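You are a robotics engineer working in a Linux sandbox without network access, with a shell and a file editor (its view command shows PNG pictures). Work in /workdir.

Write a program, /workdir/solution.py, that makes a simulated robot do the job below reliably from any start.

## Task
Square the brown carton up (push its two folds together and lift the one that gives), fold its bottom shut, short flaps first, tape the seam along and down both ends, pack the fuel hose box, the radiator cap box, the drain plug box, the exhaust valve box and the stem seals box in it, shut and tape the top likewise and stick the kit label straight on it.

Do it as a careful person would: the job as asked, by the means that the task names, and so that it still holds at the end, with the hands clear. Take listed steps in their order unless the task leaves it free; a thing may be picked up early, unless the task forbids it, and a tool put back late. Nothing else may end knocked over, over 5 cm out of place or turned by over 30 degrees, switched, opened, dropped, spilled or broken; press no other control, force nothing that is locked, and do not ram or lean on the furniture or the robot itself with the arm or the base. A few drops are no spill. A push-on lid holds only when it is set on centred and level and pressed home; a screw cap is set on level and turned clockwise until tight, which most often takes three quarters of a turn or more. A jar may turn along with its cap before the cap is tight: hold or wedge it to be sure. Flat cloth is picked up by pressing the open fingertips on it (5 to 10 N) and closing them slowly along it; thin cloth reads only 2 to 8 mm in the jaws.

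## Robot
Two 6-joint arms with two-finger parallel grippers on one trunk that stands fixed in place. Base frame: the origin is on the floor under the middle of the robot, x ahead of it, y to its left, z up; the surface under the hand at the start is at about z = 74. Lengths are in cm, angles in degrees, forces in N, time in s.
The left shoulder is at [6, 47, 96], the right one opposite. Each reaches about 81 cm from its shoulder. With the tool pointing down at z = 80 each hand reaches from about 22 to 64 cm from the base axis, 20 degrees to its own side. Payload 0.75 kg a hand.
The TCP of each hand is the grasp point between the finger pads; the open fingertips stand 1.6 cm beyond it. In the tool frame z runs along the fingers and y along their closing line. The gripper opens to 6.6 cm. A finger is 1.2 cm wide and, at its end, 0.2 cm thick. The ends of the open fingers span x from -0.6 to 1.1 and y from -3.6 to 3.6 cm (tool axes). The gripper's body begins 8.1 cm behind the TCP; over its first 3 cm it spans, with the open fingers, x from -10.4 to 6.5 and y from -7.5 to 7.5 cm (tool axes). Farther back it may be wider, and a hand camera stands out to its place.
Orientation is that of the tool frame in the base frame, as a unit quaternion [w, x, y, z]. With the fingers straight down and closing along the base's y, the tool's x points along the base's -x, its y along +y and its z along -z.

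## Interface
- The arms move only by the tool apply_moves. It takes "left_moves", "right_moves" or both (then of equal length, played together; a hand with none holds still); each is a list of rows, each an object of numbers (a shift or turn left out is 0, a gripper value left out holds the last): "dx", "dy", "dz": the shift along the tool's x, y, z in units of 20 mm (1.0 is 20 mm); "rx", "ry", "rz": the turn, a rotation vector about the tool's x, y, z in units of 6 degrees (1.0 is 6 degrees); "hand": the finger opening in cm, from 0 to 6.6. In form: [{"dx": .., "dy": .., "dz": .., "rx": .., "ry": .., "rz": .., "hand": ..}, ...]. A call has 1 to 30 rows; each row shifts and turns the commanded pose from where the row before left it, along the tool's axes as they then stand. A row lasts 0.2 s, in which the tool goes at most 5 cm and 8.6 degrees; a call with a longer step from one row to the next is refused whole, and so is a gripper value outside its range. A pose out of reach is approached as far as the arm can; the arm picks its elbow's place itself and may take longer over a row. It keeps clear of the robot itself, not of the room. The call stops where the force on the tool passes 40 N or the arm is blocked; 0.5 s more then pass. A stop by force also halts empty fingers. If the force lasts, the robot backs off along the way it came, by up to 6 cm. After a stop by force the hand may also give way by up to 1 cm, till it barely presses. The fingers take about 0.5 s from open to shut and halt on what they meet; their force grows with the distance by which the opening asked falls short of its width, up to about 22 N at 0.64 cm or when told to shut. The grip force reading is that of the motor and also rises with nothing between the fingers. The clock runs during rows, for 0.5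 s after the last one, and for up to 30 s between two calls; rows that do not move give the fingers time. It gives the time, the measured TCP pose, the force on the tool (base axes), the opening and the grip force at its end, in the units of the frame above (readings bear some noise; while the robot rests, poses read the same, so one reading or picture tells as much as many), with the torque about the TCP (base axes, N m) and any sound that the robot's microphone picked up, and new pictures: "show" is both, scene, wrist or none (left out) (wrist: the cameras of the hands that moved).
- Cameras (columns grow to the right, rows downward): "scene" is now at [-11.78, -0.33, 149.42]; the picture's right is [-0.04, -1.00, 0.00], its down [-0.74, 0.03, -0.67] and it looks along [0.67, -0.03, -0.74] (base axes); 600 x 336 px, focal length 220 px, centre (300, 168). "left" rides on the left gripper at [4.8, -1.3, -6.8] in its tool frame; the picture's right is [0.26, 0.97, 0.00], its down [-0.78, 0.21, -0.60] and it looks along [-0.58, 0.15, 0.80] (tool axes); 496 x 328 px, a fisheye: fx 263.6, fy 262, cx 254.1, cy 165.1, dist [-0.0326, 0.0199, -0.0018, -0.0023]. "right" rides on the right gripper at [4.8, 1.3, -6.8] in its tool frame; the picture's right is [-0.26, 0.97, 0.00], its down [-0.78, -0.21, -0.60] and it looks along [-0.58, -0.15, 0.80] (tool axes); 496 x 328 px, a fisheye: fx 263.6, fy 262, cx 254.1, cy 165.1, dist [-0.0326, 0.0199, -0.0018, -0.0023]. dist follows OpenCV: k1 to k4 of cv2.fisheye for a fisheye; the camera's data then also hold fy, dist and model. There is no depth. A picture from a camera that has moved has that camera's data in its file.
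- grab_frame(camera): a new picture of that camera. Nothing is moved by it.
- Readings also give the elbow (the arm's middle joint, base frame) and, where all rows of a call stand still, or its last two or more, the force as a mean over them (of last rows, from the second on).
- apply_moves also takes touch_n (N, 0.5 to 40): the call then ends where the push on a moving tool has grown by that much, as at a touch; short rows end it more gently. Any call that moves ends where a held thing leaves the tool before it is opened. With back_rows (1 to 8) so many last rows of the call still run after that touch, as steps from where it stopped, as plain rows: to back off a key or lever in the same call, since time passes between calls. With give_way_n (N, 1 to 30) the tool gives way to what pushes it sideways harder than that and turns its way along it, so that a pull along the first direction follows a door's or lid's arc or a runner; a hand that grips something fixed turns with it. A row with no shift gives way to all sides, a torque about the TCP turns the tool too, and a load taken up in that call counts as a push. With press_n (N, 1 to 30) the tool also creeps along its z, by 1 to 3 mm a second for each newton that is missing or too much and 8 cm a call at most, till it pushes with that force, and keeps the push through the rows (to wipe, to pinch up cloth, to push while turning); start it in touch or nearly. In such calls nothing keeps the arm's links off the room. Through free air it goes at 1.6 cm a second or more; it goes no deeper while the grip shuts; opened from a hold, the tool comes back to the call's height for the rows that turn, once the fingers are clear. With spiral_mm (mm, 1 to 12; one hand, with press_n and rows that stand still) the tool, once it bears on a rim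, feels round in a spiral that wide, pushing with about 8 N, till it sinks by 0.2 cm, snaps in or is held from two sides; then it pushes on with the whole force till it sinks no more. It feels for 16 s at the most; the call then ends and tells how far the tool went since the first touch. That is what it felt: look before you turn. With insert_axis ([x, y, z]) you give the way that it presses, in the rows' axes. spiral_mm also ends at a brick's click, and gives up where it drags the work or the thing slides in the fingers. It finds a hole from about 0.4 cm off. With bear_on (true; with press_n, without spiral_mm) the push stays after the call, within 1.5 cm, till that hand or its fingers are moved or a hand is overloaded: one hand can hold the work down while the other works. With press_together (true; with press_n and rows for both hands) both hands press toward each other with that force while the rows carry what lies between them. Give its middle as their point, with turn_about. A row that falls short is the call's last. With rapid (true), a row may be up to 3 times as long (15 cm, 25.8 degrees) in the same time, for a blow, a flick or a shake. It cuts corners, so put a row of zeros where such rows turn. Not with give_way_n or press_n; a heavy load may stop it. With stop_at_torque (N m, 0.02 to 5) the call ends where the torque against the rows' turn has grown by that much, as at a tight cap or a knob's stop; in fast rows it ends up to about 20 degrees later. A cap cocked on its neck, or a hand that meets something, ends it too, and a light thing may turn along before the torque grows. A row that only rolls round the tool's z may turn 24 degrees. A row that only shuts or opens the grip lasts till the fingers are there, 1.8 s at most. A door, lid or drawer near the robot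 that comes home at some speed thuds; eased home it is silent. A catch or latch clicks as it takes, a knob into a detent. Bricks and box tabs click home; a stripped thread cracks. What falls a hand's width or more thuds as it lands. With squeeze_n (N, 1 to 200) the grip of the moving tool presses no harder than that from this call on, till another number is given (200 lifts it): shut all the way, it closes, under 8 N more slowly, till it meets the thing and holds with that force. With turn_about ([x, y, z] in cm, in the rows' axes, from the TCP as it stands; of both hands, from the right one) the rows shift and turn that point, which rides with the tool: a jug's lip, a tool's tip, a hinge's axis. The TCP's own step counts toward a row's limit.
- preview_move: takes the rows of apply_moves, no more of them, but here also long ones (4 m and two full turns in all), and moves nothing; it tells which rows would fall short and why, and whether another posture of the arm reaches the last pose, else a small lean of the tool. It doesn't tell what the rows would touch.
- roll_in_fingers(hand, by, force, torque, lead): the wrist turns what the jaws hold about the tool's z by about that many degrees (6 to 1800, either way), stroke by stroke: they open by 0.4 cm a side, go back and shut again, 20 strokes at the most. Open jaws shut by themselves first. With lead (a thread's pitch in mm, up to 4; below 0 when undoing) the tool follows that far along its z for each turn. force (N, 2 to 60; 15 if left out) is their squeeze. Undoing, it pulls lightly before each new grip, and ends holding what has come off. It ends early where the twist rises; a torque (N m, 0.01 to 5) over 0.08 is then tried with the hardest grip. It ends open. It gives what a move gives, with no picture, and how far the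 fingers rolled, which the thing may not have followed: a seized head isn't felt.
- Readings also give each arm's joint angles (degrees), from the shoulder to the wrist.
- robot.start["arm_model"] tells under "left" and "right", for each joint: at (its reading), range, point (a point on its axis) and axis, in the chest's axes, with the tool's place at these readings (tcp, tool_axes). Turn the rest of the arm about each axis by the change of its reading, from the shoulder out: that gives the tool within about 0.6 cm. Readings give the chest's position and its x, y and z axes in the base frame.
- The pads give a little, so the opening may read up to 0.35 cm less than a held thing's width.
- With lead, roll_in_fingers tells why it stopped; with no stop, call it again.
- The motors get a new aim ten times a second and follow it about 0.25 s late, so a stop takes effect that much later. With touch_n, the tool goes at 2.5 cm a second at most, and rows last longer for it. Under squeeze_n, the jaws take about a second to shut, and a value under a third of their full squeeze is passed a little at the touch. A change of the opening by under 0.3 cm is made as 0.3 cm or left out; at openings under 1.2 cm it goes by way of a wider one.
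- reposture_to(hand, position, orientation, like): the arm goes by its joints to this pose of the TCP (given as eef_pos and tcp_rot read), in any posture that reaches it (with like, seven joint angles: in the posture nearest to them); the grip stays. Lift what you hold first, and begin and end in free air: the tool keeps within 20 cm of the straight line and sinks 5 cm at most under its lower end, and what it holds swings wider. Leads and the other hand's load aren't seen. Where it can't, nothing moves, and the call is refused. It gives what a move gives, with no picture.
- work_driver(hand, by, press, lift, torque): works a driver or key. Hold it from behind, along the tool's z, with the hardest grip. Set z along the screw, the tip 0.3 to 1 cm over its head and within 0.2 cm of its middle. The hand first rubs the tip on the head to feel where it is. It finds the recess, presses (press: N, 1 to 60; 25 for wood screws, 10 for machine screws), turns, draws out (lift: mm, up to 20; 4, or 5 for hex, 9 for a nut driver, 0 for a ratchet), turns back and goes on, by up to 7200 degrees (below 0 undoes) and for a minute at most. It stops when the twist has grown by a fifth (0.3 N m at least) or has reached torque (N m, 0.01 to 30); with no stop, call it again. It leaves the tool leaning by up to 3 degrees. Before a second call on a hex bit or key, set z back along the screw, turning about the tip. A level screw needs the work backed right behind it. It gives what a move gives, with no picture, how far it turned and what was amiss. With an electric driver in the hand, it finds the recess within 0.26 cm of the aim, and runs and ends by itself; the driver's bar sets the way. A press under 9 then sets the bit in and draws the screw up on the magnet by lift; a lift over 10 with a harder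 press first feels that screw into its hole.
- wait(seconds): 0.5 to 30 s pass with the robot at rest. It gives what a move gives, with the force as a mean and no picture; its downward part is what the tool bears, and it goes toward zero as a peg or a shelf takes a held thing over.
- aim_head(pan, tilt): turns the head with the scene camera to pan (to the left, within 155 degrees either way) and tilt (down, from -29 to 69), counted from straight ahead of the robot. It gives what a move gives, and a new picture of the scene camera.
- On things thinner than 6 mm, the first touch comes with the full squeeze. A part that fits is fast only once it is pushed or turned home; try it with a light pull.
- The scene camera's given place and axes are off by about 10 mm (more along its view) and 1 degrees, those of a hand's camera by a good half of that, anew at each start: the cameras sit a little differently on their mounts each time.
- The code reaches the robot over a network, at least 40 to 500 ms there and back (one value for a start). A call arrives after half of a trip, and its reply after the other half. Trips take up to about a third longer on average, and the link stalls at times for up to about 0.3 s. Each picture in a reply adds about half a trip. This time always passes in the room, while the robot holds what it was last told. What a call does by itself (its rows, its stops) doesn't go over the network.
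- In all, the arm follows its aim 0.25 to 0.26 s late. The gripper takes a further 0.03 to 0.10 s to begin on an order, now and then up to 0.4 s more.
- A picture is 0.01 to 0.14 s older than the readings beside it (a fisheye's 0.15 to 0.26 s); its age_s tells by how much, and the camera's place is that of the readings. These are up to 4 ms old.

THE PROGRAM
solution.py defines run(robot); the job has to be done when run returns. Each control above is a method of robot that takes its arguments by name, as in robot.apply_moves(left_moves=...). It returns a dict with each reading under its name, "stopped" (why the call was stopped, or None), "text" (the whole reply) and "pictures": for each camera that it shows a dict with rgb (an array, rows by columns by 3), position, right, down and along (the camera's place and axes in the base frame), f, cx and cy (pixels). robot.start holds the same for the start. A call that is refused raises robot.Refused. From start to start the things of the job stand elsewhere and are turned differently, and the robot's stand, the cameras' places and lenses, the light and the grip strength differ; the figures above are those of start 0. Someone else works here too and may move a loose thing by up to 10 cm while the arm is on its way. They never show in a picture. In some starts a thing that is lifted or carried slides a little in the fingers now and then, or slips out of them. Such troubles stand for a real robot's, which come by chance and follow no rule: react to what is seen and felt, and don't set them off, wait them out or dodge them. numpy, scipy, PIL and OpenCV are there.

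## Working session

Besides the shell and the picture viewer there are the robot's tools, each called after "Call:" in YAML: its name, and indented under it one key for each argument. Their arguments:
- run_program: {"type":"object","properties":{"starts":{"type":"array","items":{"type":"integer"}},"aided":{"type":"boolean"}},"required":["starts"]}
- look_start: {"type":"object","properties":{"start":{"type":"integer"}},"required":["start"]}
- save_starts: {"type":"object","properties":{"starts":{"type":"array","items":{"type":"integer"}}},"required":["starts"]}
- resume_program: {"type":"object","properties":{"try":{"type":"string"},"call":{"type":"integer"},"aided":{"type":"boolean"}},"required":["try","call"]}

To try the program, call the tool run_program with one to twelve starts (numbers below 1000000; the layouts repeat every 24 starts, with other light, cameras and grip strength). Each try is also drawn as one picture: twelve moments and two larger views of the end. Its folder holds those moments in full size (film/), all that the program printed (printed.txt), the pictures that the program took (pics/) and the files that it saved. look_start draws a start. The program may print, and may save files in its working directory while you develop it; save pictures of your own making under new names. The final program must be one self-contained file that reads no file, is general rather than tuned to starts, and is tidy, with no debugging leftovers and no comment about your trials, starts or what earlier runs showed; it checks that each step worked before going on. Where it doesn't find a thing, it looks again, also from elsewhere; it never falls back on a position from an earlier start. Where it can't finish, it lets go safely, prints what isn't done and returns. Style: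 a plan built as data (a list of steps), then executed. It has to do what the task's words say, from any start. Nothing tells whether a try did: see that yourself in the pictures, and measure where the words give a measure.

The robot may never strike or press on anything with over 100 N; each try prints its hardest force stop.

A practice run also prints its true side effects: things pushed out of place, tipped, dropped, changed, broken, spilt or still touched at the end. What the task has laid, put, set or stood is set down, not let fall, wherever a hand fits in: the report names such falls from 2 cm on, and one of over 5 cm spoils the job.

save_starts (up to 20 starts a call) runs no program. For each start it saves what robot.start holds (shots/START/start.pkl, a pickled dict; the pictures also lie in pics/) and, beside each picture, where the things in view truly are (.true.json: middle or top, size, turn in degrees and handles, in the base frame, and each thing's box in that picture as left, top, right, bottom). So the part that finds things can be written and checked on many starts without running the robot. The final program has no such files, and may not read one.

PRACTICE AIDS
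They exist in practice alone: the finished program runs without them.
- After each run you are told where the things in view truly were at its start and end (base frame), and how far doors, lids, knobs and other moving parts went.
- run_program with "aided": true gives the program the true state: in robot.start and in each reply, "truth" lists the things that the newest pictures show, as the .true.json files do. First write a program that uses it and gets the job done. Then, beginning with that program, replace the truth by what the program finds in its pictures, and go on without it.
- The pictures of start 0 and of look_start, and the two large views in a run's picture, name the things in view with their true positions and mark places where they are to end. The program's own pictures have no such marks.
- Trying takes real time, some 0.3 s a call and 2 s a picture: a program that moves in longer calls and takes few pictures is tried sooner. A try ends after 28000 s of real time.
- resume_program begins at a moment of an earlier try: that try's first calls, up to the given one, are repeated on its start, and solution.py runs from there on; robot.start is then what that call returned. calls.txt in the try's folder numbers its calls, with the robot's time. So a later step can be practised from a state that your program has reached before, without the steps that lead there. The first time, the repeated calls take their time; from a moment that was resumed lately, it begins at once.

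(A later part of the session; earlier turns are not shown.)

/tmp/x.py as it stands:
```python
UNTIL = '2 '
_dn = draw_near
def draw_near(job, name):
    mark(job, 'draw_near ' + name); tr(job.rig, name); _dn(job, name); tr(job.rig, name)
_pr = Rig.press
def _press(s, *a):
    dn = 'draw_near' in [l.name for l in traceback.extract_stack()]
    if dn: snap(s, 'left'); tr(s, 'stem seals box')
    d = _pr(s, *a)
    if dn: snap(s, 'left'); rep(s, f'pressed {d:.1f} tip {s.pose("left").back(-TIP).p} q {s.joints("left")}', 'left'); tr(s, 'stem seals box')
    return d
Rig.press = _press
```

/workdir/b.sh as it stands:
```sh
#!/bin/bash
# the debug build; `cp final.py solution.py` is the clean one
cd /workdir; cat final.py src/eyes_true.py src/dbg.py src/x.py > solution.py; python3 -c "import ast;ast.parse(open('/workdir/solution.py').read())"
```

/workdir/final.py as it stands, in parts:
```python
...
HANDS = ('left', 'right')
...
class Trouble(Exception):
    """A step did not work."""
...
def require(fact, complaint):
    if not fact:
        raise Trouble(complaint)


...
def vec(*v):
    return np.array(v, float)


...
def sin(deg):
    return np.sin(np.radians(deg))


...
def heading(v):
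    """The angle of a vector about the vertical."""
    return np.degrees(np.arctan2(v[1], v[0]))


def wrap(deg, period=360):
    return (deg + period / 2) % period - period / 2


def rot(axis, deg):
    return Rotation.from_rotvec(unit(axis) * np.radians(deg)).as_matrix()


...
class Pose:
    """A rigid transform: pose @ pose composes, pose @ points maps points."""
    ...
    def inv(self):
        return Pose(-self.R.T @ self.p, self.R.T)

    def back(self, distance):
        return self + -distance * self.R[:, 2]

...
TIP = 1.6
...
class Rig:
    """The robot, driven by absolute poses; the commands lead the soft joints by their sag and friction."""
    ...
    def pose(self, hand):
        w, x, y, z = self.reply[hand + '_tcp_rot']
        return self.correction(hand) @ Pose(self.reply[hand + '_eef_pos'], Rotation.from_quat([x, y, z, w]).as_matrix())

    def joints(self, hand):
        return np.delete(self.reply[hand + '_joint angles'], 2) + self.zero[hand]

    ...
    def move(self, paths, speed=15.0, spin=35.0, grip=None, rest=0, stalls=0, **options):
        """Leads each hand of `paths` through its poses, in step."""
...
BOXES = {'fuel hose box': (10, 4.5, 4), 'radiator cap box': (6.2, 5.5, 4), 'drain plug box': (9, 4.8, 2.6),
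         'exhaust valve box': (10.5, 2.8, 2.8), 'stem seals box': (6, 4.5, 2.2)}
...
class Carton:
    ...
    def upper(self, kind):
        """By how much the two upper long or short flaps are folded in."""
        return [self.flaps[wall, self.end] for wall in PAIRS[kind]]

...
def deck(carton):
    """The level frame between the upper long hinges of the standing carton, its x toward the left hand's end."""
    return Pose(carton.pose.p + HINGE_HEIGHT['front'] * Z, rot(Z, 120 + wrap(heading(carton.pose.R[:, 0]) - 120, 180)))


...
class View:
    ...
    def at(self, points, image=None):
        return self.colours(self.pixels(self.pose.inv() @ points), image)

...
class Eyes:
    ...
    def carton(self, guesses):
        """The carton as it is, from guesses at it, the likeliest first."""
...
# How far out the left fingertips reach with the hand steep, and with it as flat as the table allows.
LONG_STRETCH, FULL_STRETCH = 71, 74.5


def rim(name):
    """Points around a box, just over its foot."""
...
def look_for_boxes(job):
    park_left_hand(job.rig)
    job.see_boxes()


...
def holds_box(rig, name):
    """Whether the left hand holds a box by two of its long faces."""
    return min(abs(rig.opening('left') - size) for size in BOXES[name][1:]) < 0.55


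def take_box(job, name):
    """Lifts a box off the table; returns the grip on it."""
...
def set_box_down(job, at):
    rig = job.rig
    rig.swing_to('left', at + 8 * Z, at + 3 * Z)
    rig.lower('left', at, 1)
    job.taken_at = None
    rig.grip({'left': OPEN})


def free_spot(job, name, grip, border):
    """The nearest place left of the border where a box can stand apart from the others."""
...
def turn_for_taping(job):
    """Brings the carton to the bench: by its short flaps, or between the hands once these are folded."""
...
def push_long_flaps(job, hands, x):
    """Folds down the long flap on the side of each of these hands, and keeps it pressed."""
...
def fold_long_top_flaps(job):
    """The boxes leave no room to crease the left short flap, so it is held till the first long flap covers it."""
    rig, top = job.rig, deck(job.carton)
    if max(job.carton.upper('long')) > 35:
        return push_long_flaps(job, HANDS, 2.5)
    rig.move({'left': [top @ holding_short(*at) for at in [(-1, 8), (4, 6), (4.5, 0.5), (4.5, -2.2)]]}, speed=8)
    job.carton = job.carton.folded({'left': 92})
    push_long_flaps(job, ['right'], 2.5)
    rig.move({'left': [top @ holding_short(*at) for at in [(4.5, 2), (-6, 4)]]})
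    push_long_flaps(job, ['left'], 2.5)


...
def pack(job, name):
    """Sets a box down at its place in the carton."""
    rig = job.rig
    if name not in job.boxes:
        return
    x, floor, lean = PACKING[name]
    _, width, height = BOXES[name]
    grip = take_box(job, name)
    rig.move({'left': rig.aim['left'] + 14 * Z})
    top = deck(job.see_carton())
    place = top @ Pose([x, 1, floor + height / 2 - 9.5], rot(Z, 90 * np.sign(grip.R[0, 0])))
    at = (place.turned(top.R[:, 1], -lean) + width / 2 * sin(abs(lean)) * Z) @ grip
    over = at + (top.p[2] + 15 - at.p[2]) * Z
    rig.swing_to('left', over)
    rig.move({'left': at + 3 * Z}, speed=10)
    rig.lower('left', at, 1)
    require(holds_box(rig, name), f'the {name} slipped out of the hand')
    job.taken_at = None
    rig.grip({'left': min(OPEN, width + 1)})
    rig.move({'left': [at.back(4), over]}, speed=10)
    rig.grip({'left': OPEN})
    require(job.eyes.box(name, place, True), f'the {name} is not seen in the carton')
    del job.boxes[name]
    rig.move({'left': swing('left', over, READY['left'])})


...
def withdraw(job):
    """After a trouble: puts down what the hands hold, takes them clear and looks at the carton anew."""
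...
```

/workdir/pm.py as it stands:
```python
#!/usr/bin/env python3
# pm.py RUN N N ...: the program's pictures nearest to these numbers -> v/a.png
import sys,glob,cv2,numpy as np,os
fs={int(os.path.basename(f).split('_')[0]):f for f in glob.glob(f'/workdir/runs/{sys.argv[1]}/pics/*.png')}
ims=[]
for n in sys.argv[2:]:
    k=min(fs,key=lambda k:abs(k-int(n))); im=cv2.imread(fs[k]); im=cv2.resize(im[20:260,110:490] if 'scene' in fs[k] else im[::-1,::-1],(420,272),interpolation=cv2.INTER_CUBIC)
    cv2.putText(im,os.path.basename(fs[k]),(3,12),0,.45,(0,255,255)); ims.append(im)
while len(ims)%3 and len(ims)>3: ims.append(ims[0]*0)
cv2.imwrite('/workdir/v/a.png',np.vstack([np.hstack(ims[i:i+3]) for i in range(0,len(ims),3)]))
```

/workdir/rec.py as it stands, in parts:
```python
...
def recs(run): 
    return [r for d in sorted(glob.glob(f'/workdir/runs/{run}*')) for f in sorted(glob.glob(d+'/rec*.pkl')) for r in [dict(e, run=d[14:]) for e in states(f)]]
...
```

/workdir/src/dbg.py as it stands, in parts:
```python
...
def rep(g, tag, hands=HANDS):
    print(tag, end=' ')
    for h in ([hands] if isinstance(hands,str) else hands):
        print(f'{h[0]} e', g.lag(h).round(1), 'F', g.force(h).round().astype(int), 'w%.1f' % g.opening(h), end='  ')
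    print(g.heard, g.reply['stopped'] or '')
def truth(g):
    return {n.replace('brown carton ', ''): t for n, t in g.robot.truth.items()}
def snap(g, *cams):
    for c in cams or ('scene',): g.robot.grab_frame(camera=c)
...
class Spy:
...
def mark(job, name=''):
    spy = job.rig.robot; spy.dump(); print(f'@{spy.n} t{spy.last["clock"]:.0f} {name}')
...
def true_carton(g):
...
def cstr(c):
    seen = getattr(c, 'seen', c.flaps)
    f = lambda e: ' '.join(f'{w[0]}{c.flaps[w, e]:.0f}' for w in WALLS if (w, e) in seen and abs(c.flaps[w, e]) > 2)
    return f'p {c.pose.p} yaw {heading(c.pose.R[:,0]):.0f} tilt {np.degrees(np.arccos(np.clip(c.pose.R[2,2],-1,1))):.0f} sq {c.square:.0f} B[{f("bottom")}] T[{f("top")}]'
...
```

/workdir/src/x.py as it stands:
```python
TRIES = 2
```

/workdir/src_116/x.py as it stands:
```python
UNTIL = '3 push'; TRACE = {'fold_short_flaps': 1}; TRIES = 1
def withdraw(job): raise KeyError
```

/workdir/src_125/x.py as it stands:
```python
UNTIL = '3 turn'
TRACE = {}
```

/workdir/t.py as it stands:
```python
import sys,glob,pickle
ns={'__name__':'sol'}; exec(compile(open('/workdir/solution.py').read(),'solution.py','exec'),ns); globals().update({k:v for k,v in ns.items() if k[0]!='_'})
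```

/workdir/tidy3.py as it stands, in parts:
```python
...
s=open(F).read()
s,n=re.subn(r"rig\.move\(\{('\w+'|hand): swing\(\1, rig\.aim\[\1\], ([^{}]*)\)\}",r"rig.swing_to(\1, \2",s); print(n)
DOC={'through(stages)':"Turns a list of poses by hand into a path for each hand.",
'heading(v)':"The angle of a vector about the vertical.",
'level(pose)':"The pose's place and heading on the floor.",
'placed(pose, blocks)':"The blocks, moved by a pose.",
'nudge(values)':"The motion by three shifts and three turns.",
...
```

Call:
run_program:
  starts: [6024]
  aided: true

```text
start 6024: the program ran to its end; ended at 1300 s after 599 calls; force stops 1, the hardest at 58 N; side effects: none; picture: runs/162_start6024/film.png
truly, at the start (base frame, cm): brown carton middle [28.2, 3.3, 74.2], turned -86.0 degrees; fuel hose box middle [32.9, 42.8, 76.0], turned -5.0 degrees; brown carton inside top [23.7, 3.1, 82.8], turned -86.0 degrees; radiator cap box middle [38.2, 30.0, 76.0], turned -171.0 degrees; drain plug box middle [27.4, 25.6, 75.3], turned -77.0 degrees; exhaust valve box middle [51.4, -2.0, 75.4], turned -96.0 degrees; stem seals box middle [52.0, 32.1, 75.1], turned -68.0 degrees; kit label middle [43.5, -40.1, 81.5], turned -114.0 degrees; brown carton back wall middle [29.2, -13.6, 75.2], turned to 178.0 degrees (shut 90.0, open 0.0); brown carton left wall middle [28.0, 6.8, 74.9], turned to 2.0 degrees (shut 90.0, open 0.0); brown carton back bottom flap middle [19.9, -14.2, 75.2], turned to 0.0 degrees (shut 90.0, open 0.0); brown carton back top flap middle [38.6, -13.1, 75.2], turned to 0.0 degrees (shut 90.0, open 0.0); brown carton front bottom flap middle [18.8, 2.7, 74.2], turned to 0.0 degrees (shut 90.0, open 0.0); brown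 carton left bottom flap middle [19.0, 6.3, 74.9], turned to 0.0 degrees (shut 90.0, open 0.0); brown carton front top flap middle [37.5, 3.9, 74.2], turned to 0.0 degrees (shut 90.0, open 0.0); brown carton left top flap middle [36.9, 7.4, 74.9], turned to 0.0 degrees (shut 90.0, open 0.0)
truly, at the end (base frame, cm): brown carton middle [39.3, -2.5, 79.2], turned -39.0 degrees; fuel hose box middle [32.5, -9.5, 76.5], turned 51.0 degrees; brown carton inside top [33.8, -9.2, 74.8], turned -39.0 degrees; radiator cap box middle [27.8, -5.5, 79.3], turned -130.0 degrees; drain plug box middle [27.8, -5.6, 76.0], turned -130.0 degrees; exhaust valve box middle [35.9, -12.2, 76.0], turned 51.0 degrees; stem seals box middle [32.9, -9.9, 79.6], turned -130.0 degrees; kit label middle [30.6, -12.5, 84.5], turned -126.0 degrees; brown carton back top flap middle [31.5, -13.0, 84.3], turned to 90.0 degrees (shut 90.0, open 0.0); brown carton right top flap middle [40.1, -14.5, 83.9], turned to 89.9 degrees (shut 90.0, open 0.0); red tape gun middle [28.8, -44.4, 76.9], turned 95.0 degrees; brown carton back wall middle [28.8, -16.3, 79.2], turned to 91.9 degrees (shut 90.0, open 0.0); brown carton right wall middle [43.5, -17.1, 79.2], turned to 88.1 degrees (shut 90.0, open 0.0); label feeder middle [46.0, -41.2, 77.7], turned -114.0 degrees; brown carton front top flap middle [36.5, -5.9, 84.3], turned to 90.2 degrees (shut 90.0, open 0.0); brown carton left top flap middle [28.0, -4.4, 83.9], turned to 89.9 degrees (shut 90.0, open 0.0)
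truly, parts that move: brown carton back wall turns from 90 (shut) to 0 (open) degrees: 178 at the start, 67.4 to 178 on the way, 91.9 at the end; brown carton left wall turns from 90 (shut) to 0 (open) degrees: 2 at the start, 2 to 112.6 on the way, 88.1 at the end; brown carton back bottom flap turns from 90 (shut) to 0 (open) degrees: 0 at the start, -5.3 to 90.3 on the way, 90 at the end; brown carton back top flap turns from 90 (shut) to 0 (open) degrees: 0 at the start, -63.6 to 90.3 on the way, 90 at the end; brown carton front bottom flap turns from 90 (shut) to 0 (open) degrees: 0 at the start, -3.5 to 90.3 on the way, 90 at the end; brown carton left bottom flap turns from 90 (shut) to 0 (open) degrees: 0 at the start, -10.3 to 162.1 on the way, 89.7 at the end; brown carton front top flap turns from 90 (shut) to 0 (open) degrees: 0 at the start, -58.6 to 90.3 on the way, 90.2 at the end; brown carton left top flap turns from 90 (shut) to 0 (open) degrees: 0 at the start, -65.8 to 95.2 on the way, 89.9 at the end
```

```bash
cd /workdir && sed -n '/4 roll_over/,$p' runs/162_start6024/printed.txt | cut -c1-170 | head -70
```

```text
@297 t650 4 roll_over
     T: p [35.4 -5.1 82.9] yaw 141 tilt 90 sq 88 B[l90] T[b16] EYE [ 0.9  0.1 -0.   0.3 -0.4  0.   0.   0.   0. ] 
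     T: p [34.3 -3.4 79.2] yaw 138 tilt 0 sq 88 B[l90] T[b16] 
@307 t676 4 roll_over
     T: p [34.3 -3.4 79.2] yaw 138 tilt 0 sq 88 B[f90 b90] T[b16] 
     T: p [34.3 -3.5 79.2] yaw 138 tilt 0 sq 88 B[] T[f-28 b-30] 
@312 t692 4 spread_flaps long
     T: p [34.3 -3.5 79.2] yaw 138 tilt 0 sq 88 B[l90] T[f-28 b-30] 
     T: p [34.1 -3.2 79.2] yaw 138 tilt 0 sq 88 B[] T[f-28 r-32 b-30 l-32] EYE [ 0.9  0.1  0.   0.7 -0.7 -3.1  0.3  2.5  2.1] 
@317 t707 4 spread_flaps short
   EYE box drain plu [ 0.8  0.1 -0.1 -0.2] 
   !! stop at call 321 row 4 (left hand): the force on the tool passed its limit at 58 
TROUBLE pack:1862 take_box:1205 a move was stopped: stopped in row 4 (left hand): the force on the tool passed its limit at 58 N (the readings
     T: p [34.1 -3.2 79.2] yaw 138 tilt 0 sq 88 B[] T[f-28 r-32 b-30 l-32] EYE [ 0.9  0.1  0.   0.6 -0.6 -3.1 -0.8  2.9  2.1] 
@334 t746 withdrawn
   EYE box drain plu [ 0.8  0.2 -0.1  0.3] 
     T: p [34.1 -3.2 79.2] yaw 138 tilt 0 sq 88 B[r90 b90] T[r-32 b-30] EYE [ 0.9  0.1  0.   0.6 -0.6  0.  -1.3  2.9  0. ] 
   EYE box drain plu [ 0.9 -0.1  0.1 -0.2] 
@352 t785 5 pack drain plug box
   EYE box exhaust v [ 0.9  0.1 -0.1 -0.3] 
     T: p [34.1 -3.2 79.2] yaw 138 tilt 0 sq 88 B[r90 b90] T[r-32 b-30] EYE [ 0.9  0.   0.   0.6 -0.8  0.  -1.4  2.5  0. ] 
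@370 t824 6 pack exhaust valve box
   EYE box fuel hose [ 1.   0.1 -0.  -0.3] 
     T: p [34.1 -3.2 79.2] yaw 138 tilt 0 sq 88 B[r90 b90] T[r-32 b-30] EYE [ 0.9  0.1  0.   0.6 -0.8  0.  -1.4  2.7  0. ] 
   EYE box fuel hose [ 0.9 -0.2  0.2  0.1] 
@388 t864 7 pack fuel hose box
   EYE box radiator  [ 1.   0.1 -0.1 -0.1] 
     T: p [34.1 -3.2 79.2] yaw 138 tilt 0 sq 88 B[r90 b90] T[r-32 b-30] EYE [ 0.9  0.1  0.   0.7 -1.   0.  -1.3  2.   0. ] 
   EYE box radiator  [-0.2  0.9  0.1  0.6] 
@406 t900 8 pack radiator cap box
   EYE box stem seal [ 0.8  0.1 -0.1  0.5] 
     T: p [33.8 -3.  79.2] yaw 137 tilt 0 sq 88 B[r90 b90] T[r-32 b-30] EYE [ 1.   0.1  0.   0.8 -1.1  0.  -1.   1.7  0. ] 
   EYE box stem seal [ 0.9 -0.1  0.3  0.2] 
@425 t944 9 pack stem seals box
     T: p [33.8 -3.  79.2] yaw 137 tilt 0 sq 88 B[] T[f-28 r-32 b-30 l-31] EYE [ 0.9  0.1  0.   0.8 -1.1 -2.3 -0.8  1.8  1.8] 
     T: p [33.8 -3.  79.2] yaw 137 tilt 0 sq 88 B[r90 l90] T[f-28 r-32 b-30 l-31] EYE [ 0.9  0.1  0.   0.6 -0.9 -2.2 -1.1  0.7  1.9] 
     T: p [34.7 -8.  79.2] yaw 140 tilt 0 sq 88 B[r90 l90] T[f-28 r-24 b-30 l-23] 
@435 t962 10 turn_for_taping
     T: p [34.7 -8.  79.2] yaw 140 tilt 0 sq 88 B[r90 l90] T[f-28 r-24 l-23] EYE [ 0.9  0.1  0.   0.4 -0.3 -1.4 -2.2  0.  -2.5] 
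     T: p [34.4 -7.9 79.2] yaw 139 tilt 0 sq 88 B[r90 l90] T[f-28 r88 b-30 l54] 
@444 t985 10 fold_short_flaps
     T: p [34.5 -8.1 79.2] yaw 139 tilt 0 sq 88 B[b90 l90] T[f-28 r90 b90 l95] 
     T: p [34.5 -8.1 79.2] yaw 139 tilt 0 sq 88 B[f90 b90] T[f90 r90 b90 l90] 
@454 t1017 10 fold_long_top_flaps
     T: p [34.5 -8.1 79.2] yaw 139 tilt 0 sq 88 B[f90 b90 l90] T[f90 b90 l90] 
@460 t1034 10 hold_seam
@467 t1060 10 take_gun
  tape SrSr [-13.7   0.2  -6. ] e[ 0.4 -0.4] ln-26 c[-0.2  1.1] lag 1.4 Sr|rr
@489 t1087 10 tape_far_end
  tape r [-10.4   0.2   1.4] e[-0.5 -0. ] ln6 c[0.4 1. ] lag 1.5 |rrrr [-2.4  0.2  1.4] e[-0.4 -0.2] ln5 c[0.4 1.6] lag 1.5 |rrr [3.6 0.1 1.5] e[-0.5 -0.3] ln5 c[0.4 1.6]
@516 t1133 10 tape_along_seam
  tape r [13.6  0.  -2.6] e[0.4 1.1] ln50 c[1.  1.7] lag 1.0 |rrSr
@541 t1173 10 tape_near_end
@545 t1184 10 tear_tape_off
@554 t1208 10 lay_gun_down
     T: p [34.  -9.4 79.2] yaw 141 tilt 0 sq 88 B[] T[f90 r90 b90 l90] 
@560 t1222 10 check_tape
   EYE label  [ 0.8 -0.2  0.  -0.4] 
   EYE near_label  [0.7 0.1 0.1 0. ] 
@569 t1242 11 take_label
     T: p [34.1 -9.4 79.2] yaw 141 tilt 0 sq 88 B[r90 b90] T[r90 b90] 
   EYE laid_label  [ 0.9 -0.  -0.2 -2.7] 
label off [ 0.5 -0.2  0.2] -1 
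   EYE laid_label  [ 1.1  0.  -0.3 -2.2] 
label off [ 0.7 -0.7  0.1] 3 
@584 t1279 11 lay_label
     T: p [34.  -9.4 79.2] yaw 141 tilt 0 sq 88 B[] T[f90 r90 b90 l90] 
   EYE laid_label  [ 1.   0.  -0.2 -1. ] 
label off [ 0.7 -1.3  0.2] 3 
     T: p [34.  -9.4 79.2] yaw 141 tilt 0 sq 88 B[] T[f90 r90 b90 l90] 
```

```bash
cd /workdir && ./pm.py 161_start6024 358 370 372 378 385 394; sed -n 1088,1238p final.py
```

```text
def rim(name):
    """Points around a box, just over its foot."""
    length, width, height = BOXES[name]
    return np.array([(x * length / 2, y * width / 2, 1 - height / 2)
                     for x in np.linspace(-1, 1, 5) for y in (-1, 0, 1)])


def other_boxes(job, name):
    return [(pose, BOXES[other]) for other, pose in job.boxes.items() if other != name]


def stretch(point):
    """How far out from the left shoulder a point lies."""
    return np.hypot(*(point - SHOULDER['left'])[:2])


def elbow_room(pose):
    """How many degrees the left arm's joints stay off their limits, and off folding it against its own base."""
    q = joints_for('left', pose)
    return joint_room(q) if q is None else min(joint_room(q), 160 - q[2])


def box_grip(job, name):
    """The handiest way to take a box with the left hand, in the box's axes, and how awkward it is."""
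    box, (length, width, height) = job.boxes[name], BOXES[name]
    handiest = np.inf, None
    for flip, shift, tilt, lean, skew in product((0, 180), (0, -length / 5, length / 5), (0, 15, -15, 30, -30, 45, -45),
                                                 (0, 4 * height, -4 * height), (0, 10, -10, 20, -20)):
        cost = abs(shift) / 2 + abs(tilt) / 10 + abs(lean) / 2 + abs(skew) / (OPEN - width)
        if cost < handiest[0]:
            R = rot(Z, flip + skew) @ rot(X, lean) @ rot(Y, tilt) @ DOWN
            grip = tip_at([shift, 0, max(-0.4, height / 2 - 2.2)], R)
            if elbow_room(box @ grip) > 5:
                room = min([outside(box @ grip @ FINGERS, *other) for other in other_boxes(job, name)] + [1.2])
                cost += 8 * (1.2 - room) + abs(joints_for('left', box @ grip)[5]) / 400
                handiest = min(handiest, (cost, grip), key=lambda option: option[0])
    return handiest


def park_left_hand(rig):
    above = rig.aim['left'] + max(0, 90 - rig.aim['left'].p[2]) * Z
    rig.move({'left': [above] + swing('left', above, PARKED['left'])}, speed=22, grip={'left': OPEN})


def look_for_boxes(job):
    park_left_hand(job.rig)
    job.see_boxes()


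def hover(job, name, pose):
    """Looks at a box with the left hand's camera, from behind a pose; tells whether it is where it was taken to be."""
    rig, planned = job.rig, job.boxes[name]
    rig.swing_to('left', pose @ Pose([3, 0, -6]) + 3 * Z, grip={'left': OPEN})
    seen = job.eyes.box(name, planned)
    if seen:
        job.boxes[name] = seen
    else:
        look_for_boxes(job)
    return seen and near(seen, planned, 2, 15)


def inch_in(job, name):
    """Drags a box a little way in from the very end of the left arm's reach, by its nearest corner if need be."""
    rig, away = job.rig, unit((job.boxes[name].p - SHOULDER['left']) * (1, 1, 0))

    def finger(tilt):
        box = job.boxes[name]
        to_corner = np.linspace(box.p, min(box @ rim(name), key=stretch), 30)
        x, y, _ = min(to_corner, key=lambda point: max(stretch(point), FULL_STRETCH))
        return tip_at([x, y, TABLE + BOXES[name][2]], leaning(away, tilt) @ rot(Z, 90))
    short_of_it = finger(38) + -5 * away
    if hover(job, name, short_of_it):
        at = finger(np.interp(stretch(job.boxes[name].p), (LONG_STRETCH, FULL_STRETCH), (43, 53)))
        rig.move({'left': at + 2 * Z}, grip={'left': 0}, rest=2)
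        pull = [at + (up * Z - back * away) for back, up in ((0, -0.5), (0.4, -1), (3, -1), (3, 2))]
        rig.move({'left': pull + [short_of_it + 4 * Z]}, speed=3)
        look_for_boxes(job)


def draw_near(job, name):
    """Drags a box that stands too far off to be gripped toward the left arm, under the fingertips."""
    rig, box = job.rig, job.boxes[name]
    others = other_boxes(job, name) + [(footing(job.carton), (28, 41, 8))]

    def ease(way):
        swept = np.vstack([box @ rim(name) + share * way for share in np.linspace(0.1, 1, 10)])
        return min([outside(swept, *other) for other in others] + [2]) - np.linalg.norm(way) / 10
    ways = [length * rot(Z, turn) @ X for length in range(3, 34, 2) for turn in range(60, 220, 10)]
    way = max((way for way in ways if stretch(box.p + way) < 56), key=ease)
    away = unit((box.p - SHOULDER['left']) * (1, 1, 0))
    finger = tip_at(BOXES[name][2] / 2 * Z - BOXES[name][1] / 6 * unit(way), leaning(away, 25))
    if hover(job, name, within_reach('left', finger + box.p)):
        at = within_reach('left', finger + job.boxes[name].p)
        rig.move({'left': at + 2 * Z}, grip={'left': 1.5})
        depth = rig.press(lambda depth: {'left': at + -depth * Z}, 0.3, 1.5, 0.6)
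        rig.move({'left': at + (way - depth * Z)}, speed=6)
        look_for_boxes(job)


def holds_box(rig, name):
    """Whether the left hand holds a box by two of its long faces."""
    return min(abs(rig.opening('left') - size) for size in BOXES[name][1:]) < 0.55


def take_box(job, name):
    """Lifts a box off the table; returns the grip on it."""
    rig = job.rig
    for _ in range(8):
        cost, grip = box_grip(job, name)
        if stretch(job.boxes[name].p) > LONG_STRETCH:
            inch_in(job, name)
        elif cost > 3 and stretch(job.boxes[name].p) > 58:
            draw_near(job, name)
        elif hover(job, name, job.boxes[name] @ grip):
            at = job.boxes[name] @ grip
            rig.move({'left': at.back(3.5)}, speed=8)
            rig.move({'left': at}, speed=5)
            rig.grip({'left': 0}, squeeze_n=10)
            job.taken_at = at
            rig.move({'left': at + 6 * Z}, speed=10)
            if holds_box(rig, name):
                square = frame(grip.R[:, 2] * vec(1, 0, 1), y=Y * np.sign(grip.R[1, 1]))
                return Pose(square @ grip.R.T @ grip.p, square)
            set_box_down(job, at + 0.5 * Z)
            look_for_boxes(job)
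    raise Trouble(f'the {name} could not be picked up')


def set_box_down(job, at):
    rig = job.rig
    rig.swing_to('left', at + 8 * Z, at + 3 * Z)
    rig.lower('left', at, 1)
    job.taken_at = None
    rig.grip({'left': OPEN})


def free_spot(job, name, grip, border):
    """The nearest place left of the border where a box can stand apart from the others."""
    spots = [Pose([x, y, TABLE + BOXES[name][2] / 2], rot(Z, yaw))
             for x in range(28, 62, 2) for y in range(34, 72, 2) for yaw in (0, 90, 180, 270)]
    spots.sort(key=lambda spot: -spot.p[1] + 0.3 * spot.p[0] + spot.gap(job.boxes[name])[1] / 30)
    for apart in (4.5, 3.5, 2.5):
        for spot in spots:
            edge = spot @ rim(name)
            if (edge[:, 1].min() > border and job.eyes.on_table(edge).min() > 1.5 + BOXES[name][2]
                    and all(outside(edge, *other) > apart for other in other_boxes(job, name))
                    and stretch(spot.p) < 56 and elbow_room(spot @ grip) > 15):
                return spot
    raise Trouble(f'there is no room on the table for the {name}')
```

View /workdir/v/a.png

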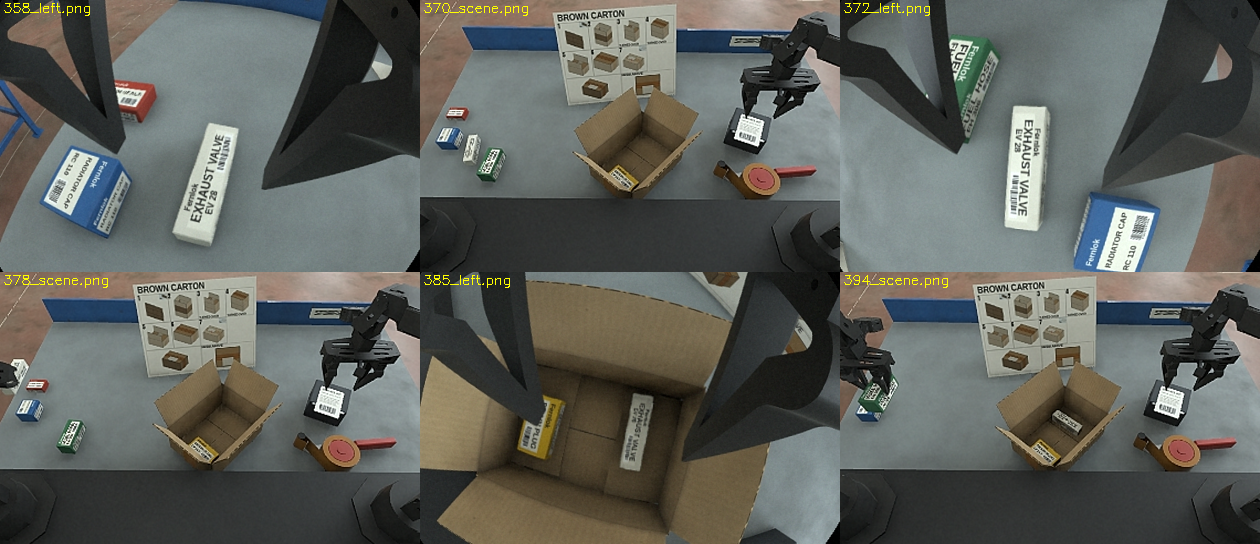

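```bash
cd /workdir && cat > src/peek.py <<'EOF'
def run(robot):
    spy = Spy(robot); rig = Rig(spy); s = robot.start
    for h in HANDS: print(h, s[h + '_eef_pos'], rig.pose(h).R[:, 2].round(2).tolist(), 'F', s[h + '_force'], 'w', s[h + '_gripper_width'], rig.joints(h))
    snap(rig, 'scene', 'left', 'right'); c = true_carton(rig); print(cstr(c)); top = deck(c).inv()
    for h in HANDS: print(h, 'tip', top @ rig.pose(h).back(-TIP).p)
    for n, t in truth(rig).items():
        if n in BOXES: print(n, top @ np.array(t['centre']), t['yaw'], t['tilt'])
    print(' ' * 3000)
EOF
cp src/peek.py src/x.py; ./b.sh
```

```text
(no output)
```

Call:
resume_program:
  try: "161_start6024"
  call: 352
  aided: true

```text
start 6024: the program ran to its end; ended at 791 s after 3 calls; force stops 0; side effects: kit valve is still touched; kit carton front top is still touched; picture: runs/163_start6024/film.png
truly, at the start (base frame, cm): brown carton middle [28.2, 3.3, 74.2], turned -86.0 degrees; fuel hose box middle [32.9, 42.8, 76.0], turned -5.0 degrees; brown carton inside top [23.7, 3.1, 82.8], turned -86.0 degrees; radiator cap box middle [38.2, 30.0, 76.0], turned -171.0 degrees; drain plug box middle [27.4, 25.6, 75.3], turned -77.0 degrees; exhaust valve box middle [51.4, -2.0, 75.4], turned -96.0 degrees; stem seals box middle [52.0, 32.1, 75.1], turned -68.0 degrees; kit label middle [43.5, -40.1, 81.5], turned -114.0 degrees; brown carton back wall middle [29.2, -13.6, 75.2], turned to 178.0 degrees (shut 90.0, open 0.0); brown carton left wall middle [28.0, 6.8, 74.9], turned to 2.0 degrees (shut 90.0, open 0.0); brown carton back bottom flap middle [19.9, -14.2, 75.2], turned to 0.0 degrees (shut 90.0, open 0.0); brown carton back top flap middle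 [38.6, -13.1, 75.2], turned to 0.0 degrees (shut 90.0, open 0.0); brown carton front bottom flap middle [18.8, 2.7, 74.2], turned to 0.0 degrees (shut 90.0, open 0.0); brown carton left bottom flap middle [19.0, 6.3, 74.9], turned to 0.0 degrees (shut 90.0, open 0.0); brown carton front top flap middle [37.5, 3.9, 74.2], turned to 0.0 degrees (shut 90.0, open 0.0); brown carton left top flap middle [36.9, 7.4, 74.9], turned to 0.0 degrees (shut 90.0, open 0.0)
truly, at the end (base frame, cm): brown carton middle [38.1, 0.8, 79.2], turned -47.0 degrees; fuel hose box middle [32.9, 42.8, 76.0], turned -5.0 degrees; brown carton inside top [31.7, -5.1, 74.8], turned -47.0 degrees; drain plug box middle [26.3, -0.4, 76.0], turned -138.0 degrees; exhaust valve box middle [36.7, -7.7, 81.9], turned -130.0 degrees; stem seals box middle [55.0, 62.0, 75.1], turned -90.0 degrees; kit label middle [43.5, -40.1, 81.5], turned -114.0 degrees; brown carton front top flap middle [40.6, 3.1, 86.9], turned to -52.3 degrees (shut 90.0, open 0.0); brown carton right wall middle [40.2, -14.3, 79.2], turned to 88.0 degrees (shut 90.0, open 0.0); brown carton front bottom flap middle [34.9, -2.1, 74.2], turned to 90.1 degrees (shut 90.0, open 0.0); brown carton right bottom flap middle [37.2, -11.2, 74.6], turned to 89.9 degrees (shut 90.0, open 0.0); brown carton right top flap middle [41.8, -15.8, 87.6], turned to -31.0 degrees (shut 90.0, open 0.0); brown carton back bottom flap middle [28.9, -8.5, 74.2], turned to 90.2 degrees (shut 90.0, open 0.0); brown carton back wall middle [25.7, -11.4, 79.2], turned to 92.0 degrees (shut 90.0, open 0.0); brown carton left bottom flap middle [26.7, 0.6, 74.6], turned to 89.9 degrees (shut 90.0, open 0.0); brown carton back top flap middle [24.2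, -12.8, 88.1], turned to -28.2 degrees (shut 90.0, open 0.0)
truly, parts that move: brown carton back wall turns from 90 (shut) to 0 (open) degrees: 178 at the start, 68.9 to 178 on the way, 92 at the end; brown carton left wall turns from 90 (shut) to 0 (open) degrees: 2 at the start, 2 to 111 on the way, 88 at the end; brown carton back bottom flap turns from 90 (shut) to 0 (open) degrees: 0 at the start, -5.1 to 90.3 on the way, 90.2 at the end; brown carton back top flap turns from 90 (shut) to 0 (open) degrees: 0 at the start, -60.1 to 31.8 on the way, -28.2 at the end; brown carton front bottom flap turns from 90 (shut) to 0 (open) degrees: 0 at the start, -1.7 to 90.3 on the way, 90.1 at the end; brown carton left bottom flap turns from 90 (shut) to 0 (open) degrees: 0 at the start, -10 to 163.1 on the way, 89.9 at the end; brown carton front top flap turns from 90 (shut) to 0 (open) degrees: 0 at the start, -62.3 to 6.7 on the way, -52.3 at the end; brown carton left top flap turns from 90 (shut) to 0 (open) degrees: 0 at the start, -64.5 to 1.5 on the way, -30.6 at the end
```

Call:
resume_program:
  try: "161_start6024"
  call: 433
  aided: true

```text
start 6024: the program ran to its end; ended at 976 s after 3 calls; force stops 0; side effects: kit carton left top is still touched; kit valve was dropped, not set down; exhaust valve box was let fall 5 cm into its place; picture: runs/164_start6024/film.png
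truly, at the start (base frame, cm): brown carton middle [28.2, 3.3, 74.2], turned -86.0 degrees; fuel hose box middle [32.9, 42.8, 76.0], turned -5.0 degrees; brown carton inside top [23.7, 3.1, 82.8], turned -86.0 degrees; radiator cap box middle [38.2, 30.0, 76.0], turned -171.0 degrees; drain plug box middle [27.4, 25.6, 75.3], turned -77.0 degrees; exhaust valve box middle [51.4, -2.0, 75.4], turned -96.0 degrees; stem seals box middle [52.0, 32.1, 75.1], turned -68.0 degrees; kit label middle [43.5, -40.1, 81.5], turned -114.0 degrees; brown carton back wall middle [29.2, -13.6, 75.2], turned to 178.0 degrees (shut 90.0, open 0.0); brown carton left wall middle [28.0, 6.8, 74.9], turned to 2.0 degrees (shut 90.0, open 0.0); brown carton back bottom flap middle [19.9, -14.2, 75.2], turned to 0.0 degrees (shut 90.0, open 0.0); brown carton back top flap middle [38.6, -13.1, 75.2], turned to 0.0 degrees (shut 90.0, open 0.0); brown carton front bottom flap middle [18.8, 2.7, 74.2], turned to 0.0 degrees (shut 90.0, open 0.0); brown carton left bottom flap middle [19.0, 6.3, 74.9], turned to 0.0 degrees (shut 90.0, open 0.0); brown carton front top flap middle [37.5, 3.9, 74.2], turned to 0.0 degrees (shut 90.0, open 0.0); brown carton left top flap middle [36.9, 7.4, 74.9], turned to 0.0 degrees (shut 90.0, open 0.0)
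truly, at the end (base frame, cm): brown carton middle [40.1, -1.5, 79.2], turned -41.0 degrees; fuel hose box middle [33.3, -8.3, 76.5], turned 49.0 degrees; exhaust valve box middle [40.6, -10.8, 76.1], turned -127.0 degrees; stem seals box middle [33.3, -8.6, 79.6], turned -131.0 degrees; kit label middle [43.5, -40.1, 81.5], turned -114.0 degrees; brown carton left top flap middle [28.8, -3.1, 83.5], turned to 95.3 degrees (shut 90.0, open 0.0); brown carton back top flap middle [27.9, -16.6, 88.1], turned to -28.1 degrees (shut 90.0, open 0.0); brown carton front top flap middle [41.5, 0.1, 88.0], turned to -30.0 degrees (shut 90.0, open 0.0); brown carton left wall middle [25.4, -0.4, 79.2], turned to 88.0 degrees (shut 90.0, open 0.0); brown carton back wall middle [29.3, -15.1, 79.2], turned to 92.0 degrees (shut 90.0, open 0.0); brown carton left bottom flap middle [28.8, -3.1, 74.5], turned to 89.8 degrees (shut 90.0, open 0.0); brown carton front bottom flap middle [37.3, -4.8, 74.2], turned to 90.1 degrees (shut 90.0, open 0.0); brown carton right top flap middle [40.7, -13.6, 85.1], turned to 73.5 degrees (shut 90.0, open 0.0); brown carton back bottom flap middle [32.1, -11.8, 74.2], turned to 90.1 degrees (shut 90.0, open 0.0); brown carton right bottom flap middle [40.6, -13.5, 74.5], turned to 89.8 degrees (shut 90.0, open 0.0); brown carton right wall middle [43.9, -16.2, 79.2], turned to 88.0 degrees (shut 90.0, open 0.0)
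truly, parts that move: brown carton back wall turns from 90 (shut) to 0 (open) degrees: 178 at the start, 92 to 178 on the way, 92 at the end; brown carton left wall turns from 90 (shut) to 0 (open) degrees: 2 at the start, 2 to 88 on the way, 88 at the end; brown carton back bottom flap turns from 90 (shut) to 0 (open) degrees: 0 at the start, 0 to 90.2 on the way, 90.1 at the end; brown carton back top flap turns from 90 (shut) to 0 (open) degrees: 0 at the start, -28.2 to 0 on the way, -28.1 at the end; brown carton front bottom flap turns from 90 (shut) to 0 (open) degrees: 0 at the start, 0 to 90.1 on the way, 90.1 at the end; brown carton left bottom flap turns from 90 (shut) to 0 (open) degrees: 0 at the start, 0 to 89.9 on the way, 89.8 at the end; brown carton front top flap turns from 90 (shut) to 0 (open) degrees: 0 at the start, -52.4 to 0 on the way, -30 at the end; brown carton left top flap turns from 90 (shut) to 0 (open) degrees: 0 at the start, -30.5 to 95.5 on the way, 95.3 at the end
```

```bash
cd /workdir && for r in 163 164; do cut -c1-200 runs/${r}_start6024/printed.txt; done; python3 - <<'EOF'
import cv2,glob,numpy as np
rows=[]
for r in (163,164):
    fs=sorted(glob.glob(f'runs/{r}_start6024/pics/*.png'))[-3:]
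    rows.append(np.hstack([cv2.resize(cv2.imread(f)[50:250,150:460] if 'scene' in f else cv2.imread(f)[::-1,::-1],(420,272),interpolation=cv2.INTER_CUBIC) for f in fs]))
cv2.imwrite('v/a.png',np.vstack(rows))
EOF
```

```text
left [39.03, -4.8, 82.77] [-0.32, -0.43, -0.84] F [-9.7, 16.6, 27.0] w 2.75 [47.6 60.9 40.3 33.3 74.9 87.5]
right [31.34, -32.82, 101.88] [-0.02, -0.05, -1.0] F [5.1, 3.2, 0.5] w 6.59 [ 30.6 -10.7 109.8  -1.9  83.4  25.4]
p [31.9 -5.3 79.2] yaw 133 tilt 0 sq 88 B[f90 r90 b90 l90] T[f-52 r-31 b-28]
left tip [-4.6 -4.7 -2.9]
right tip [-19.9  19.2  16. ]
fuel hose box [ 34.7 -33.4  -8.3] -5.0 0
radiator cap box [ 40.3 -52.3  -8.3] 180.0 0
drain plug box [ 7.4  0.8 -8.3] -138.0 0
exhaust valve box [-5.  -1.9 -2.4] -130.0 6
stem seals box [ 33.8 -62.6  -9.2] -90.0 0
                                                                                                                                                                                                        
left [34.1, -0.03, 87.85] [0.7, -0.56, -0.45] F [-4.2, 6.4, 16.0] w 6.3 [  68.5   27.8  112.1 -123.9   32.5   53.8]
right [21.37, -19.3, 89.03] [0.15, 0.81, -0.57] F [4.5, 3.3, -3.6] w 2.98 [  43.    -7.3  157.5  120.5   34.6 -112.5]
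p [34.7 -8.3 79.2] yaw 139 tilt 0 sq 88 B[f90 r90 b90 l90] T[f-30 r74 b-28 l95]
left tip [ 4.4 -6.   2.8]
right tip [ 3.6 15.9  3.8]
fuel hose box [ 1.   0.9 -7.8] 49.0 4
drain plug box [ 7.4  0.8 -8.3] -132.0 0
exhaust valve box [-6.1 -1.9 -8.2] -127.0 0
stem seals box [ 0.9  1.1 -4.7] -131.0 4
                                                                                                                                                                                                        
```

View /workdir/v/a.png

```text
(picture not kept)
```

```bash
cd /workdir && cmp final.py src_131/final_160.py; cat runs/1[0-6]*/printed.txt | grep "^TROUBLE.*slipped" | sed 's/:[0-9]*//g; s/_x_move//' | cut -c1-80 | sort | uniq -c; sed -n 1239,1255p final.py; sed -n 206,216p final.py; python3 - <<'EOF'
from rec import *
for r in recs('162_start6024'):
    if r['kind'] in('box','boxes') and 315<r['n']<345: print(r['n'], r['kind'], r['truth']['drain plug box']['centre'], r['truth']['drain plug box']['yaw'])
EOF
```

```text
      1 TROUBLE lay_gun_down the held thing slipped out
      1 TROUBLE make_room set_box_down lower press the held thing slipped out
      1 TROUBLE make_room set_box_down swing_to the held thing slipped out
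      3 TROUBLE make_room set_box_down the held thing slipped out
      5 TROUBLE make_room take_box the held thing slipped out
      1 TROUBLE pack take_box  the held thing slipped out
      1 TROUBLE pack take_box set_box_down swing_to the held thing slipped out
      4 TROUBLE pack take_box the held thing slipped out
      4 TROUBLE pack the held thing slipped out
      5 TROUBLE take_gun the held thing slipped out
      1 TROUBLE withdraw lay_gun_down the held thing slipped out
      1 TROUBLE withdraw unwind the held thing slipped out

def make_room(job):
    """Moves the boxes that are in the carton's way, far off or hard to grip to free places."""
    rig = job.rig
    border = max(job.site.p[1] + 27, 33)
    for _ in range(12):
        cost = {name: box_grip(job, name)[0] for name in job.boxes}
        astray = [name for name, box in job.boxes.items()
                  if (box @ rim(name))[:, 1].min() < border - 1.5 or stretch(box.p) > 58 or cost[name] > 3]
        if not astray:
            return rig.move(READY, speed=22)
        name = min(astray, key=cost.get)
        grip = take_box(job, name)
        set_box_down(job, free_spot(job, name, grip, border) @ grip)
        look_for_boxes(job)
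    raise Trouble('the boxes are still in the way')

def within_reach(hand, pose):
    """The pose, leant about the fingertips as far as it takes to keep the elbow bent."""
    tips = pose.back(-TIP).p
    for lean in range(35):
        leant = pose.turned(np.cross(pose.R[:, 2], tips - SHOULDER[hand]), lean, tips)
        if np.linalg.norm(leant.back(WRIST_TO_TCP).p - SHOULDER[hand]) < 59.5 and joints_for(hand, leant)[1] < 66:
            return leant
    return pose


def swing(hand, start, goal, steps=12):
319 box [31.1, 60.0, 75.3] -90.0
334 boxes [26.0, 57.8, 75.3] -92.0
336 box [26.0, 57.8, 75.3] -92.0
```

```bash
cd /workdir && python3 - <<'EOF'
s=open('final.py').read()
def sub(old,new):
    global s
    assert s.count(old)==1,old; s=s.replace(old,new)
sub('''def make_room(job):
''','''def set_apart(job, name, grip, border=BOX_BORDER):
    set_box_down(job, free_spot(job, name, grip, border) @ grip)
    look_for_boxes(job)


def take_upright(job, name):
    """Lifts a box with the hand upright, as it must be in the carton; one that is hemmed in is first set apart."""
    for _ in range(3):
        grip = take_box(job, name)
        if abs(grip.R[0, 2]) < sin(10):
            return grip
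        set_apart(job, name, grip)
    raise Trouble(f'the {name} cannot be taken from above')


def make_room(job):
''')
sub("max(job.site.p[1] + 27, 33)","max(job.site.p[1] + 27, BOX_BORDER)")
sub('''        grip = take_box(job, name)
        set_box_down(job, free_spot(job, name, grip, border) @ grip)
        look_for_boxes(job)
    raise Trouble('the boxes''','''        set_apart(job, name, take_box(job, name), border)
    raise Trouble('the boxes''')
sub('''LONG_STRETCH, FULL_STRETCH = 71, 74.5
''','''LONG_STRETCH, FULL_STRETCH = 71, 74.5
# The boxes wait to the left of this, clear of the work on the carton.
BOX_BORDER = 33
''')
sub('''    grip = take_box(job, name)
    rig.move({'left': rig.aim['left'] + 14 * Z})''','''    grip = take_upright(job, name)
    rig.move({'left': rig.aim['left'] + 14 * Z})''')
sub('''    require(holds_box(rig, name), f'the {name} slipped out of the hand')
''','''    require(holds_box(rig, name), f'the {name} slipped out of the hand')
    require(rig.pose('left').p[2] < at.p[2] + 3, f'the {name} does not go down into its place')
''')
sub('''    push_long_flaps(job, ['right'], 2.5)
''','''    push_long_flaps(job, ['right'], 2.5)
    require(max(job.carton.upper('long')) > 60, 'the long flap does not fold')
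''')
open('final.py','w').write(s)
EOF
cat > src/x.py <<'EOF'
UNTIL = '10 fold_long_top'
def slide(job, tag):
    try: turn_for_taping(job); ok = True
    except Trouble as e: print('TROUBLE', str(e)[:90]); withdraw(job); ok = False
    snap(job.rig); c = true_carton(job.rig); print(tag, 'miss', (c.pose.p - job.bench.p)[:2], round(wrap(heading(c.pose.R[:, 0]) - heading(job.bench.R[:, 0])))); mark(job)
    return ok
_x_pr = Rig.press
def _x_press(s, *a):
    d = _x_pr(s, *a); rep(s, f' press {d:.1f}'); return d
Rig.press = _x_press
_x_lg = let_go
def let_go(rig):
    rep(rig, ' end'); snap(rig); print('  before letting go', true_carton(rig).pose.p[:2]); _x_lg(rig)
def extra(job):
    home = job.bench; print('bench', home.p)
    for d in ((8, 6, 0), (6, -5, 0)):
        job.bench = Pose(home.p + vec(*d[:2], 0), rot(Z, d[2]) @ home.R); slide(job, f'out {d}')
        job.bench = home
        for _ in range(2):
            if slide(job, 'back'): break
EOF
./b.sh
```

```text
(no output)
```

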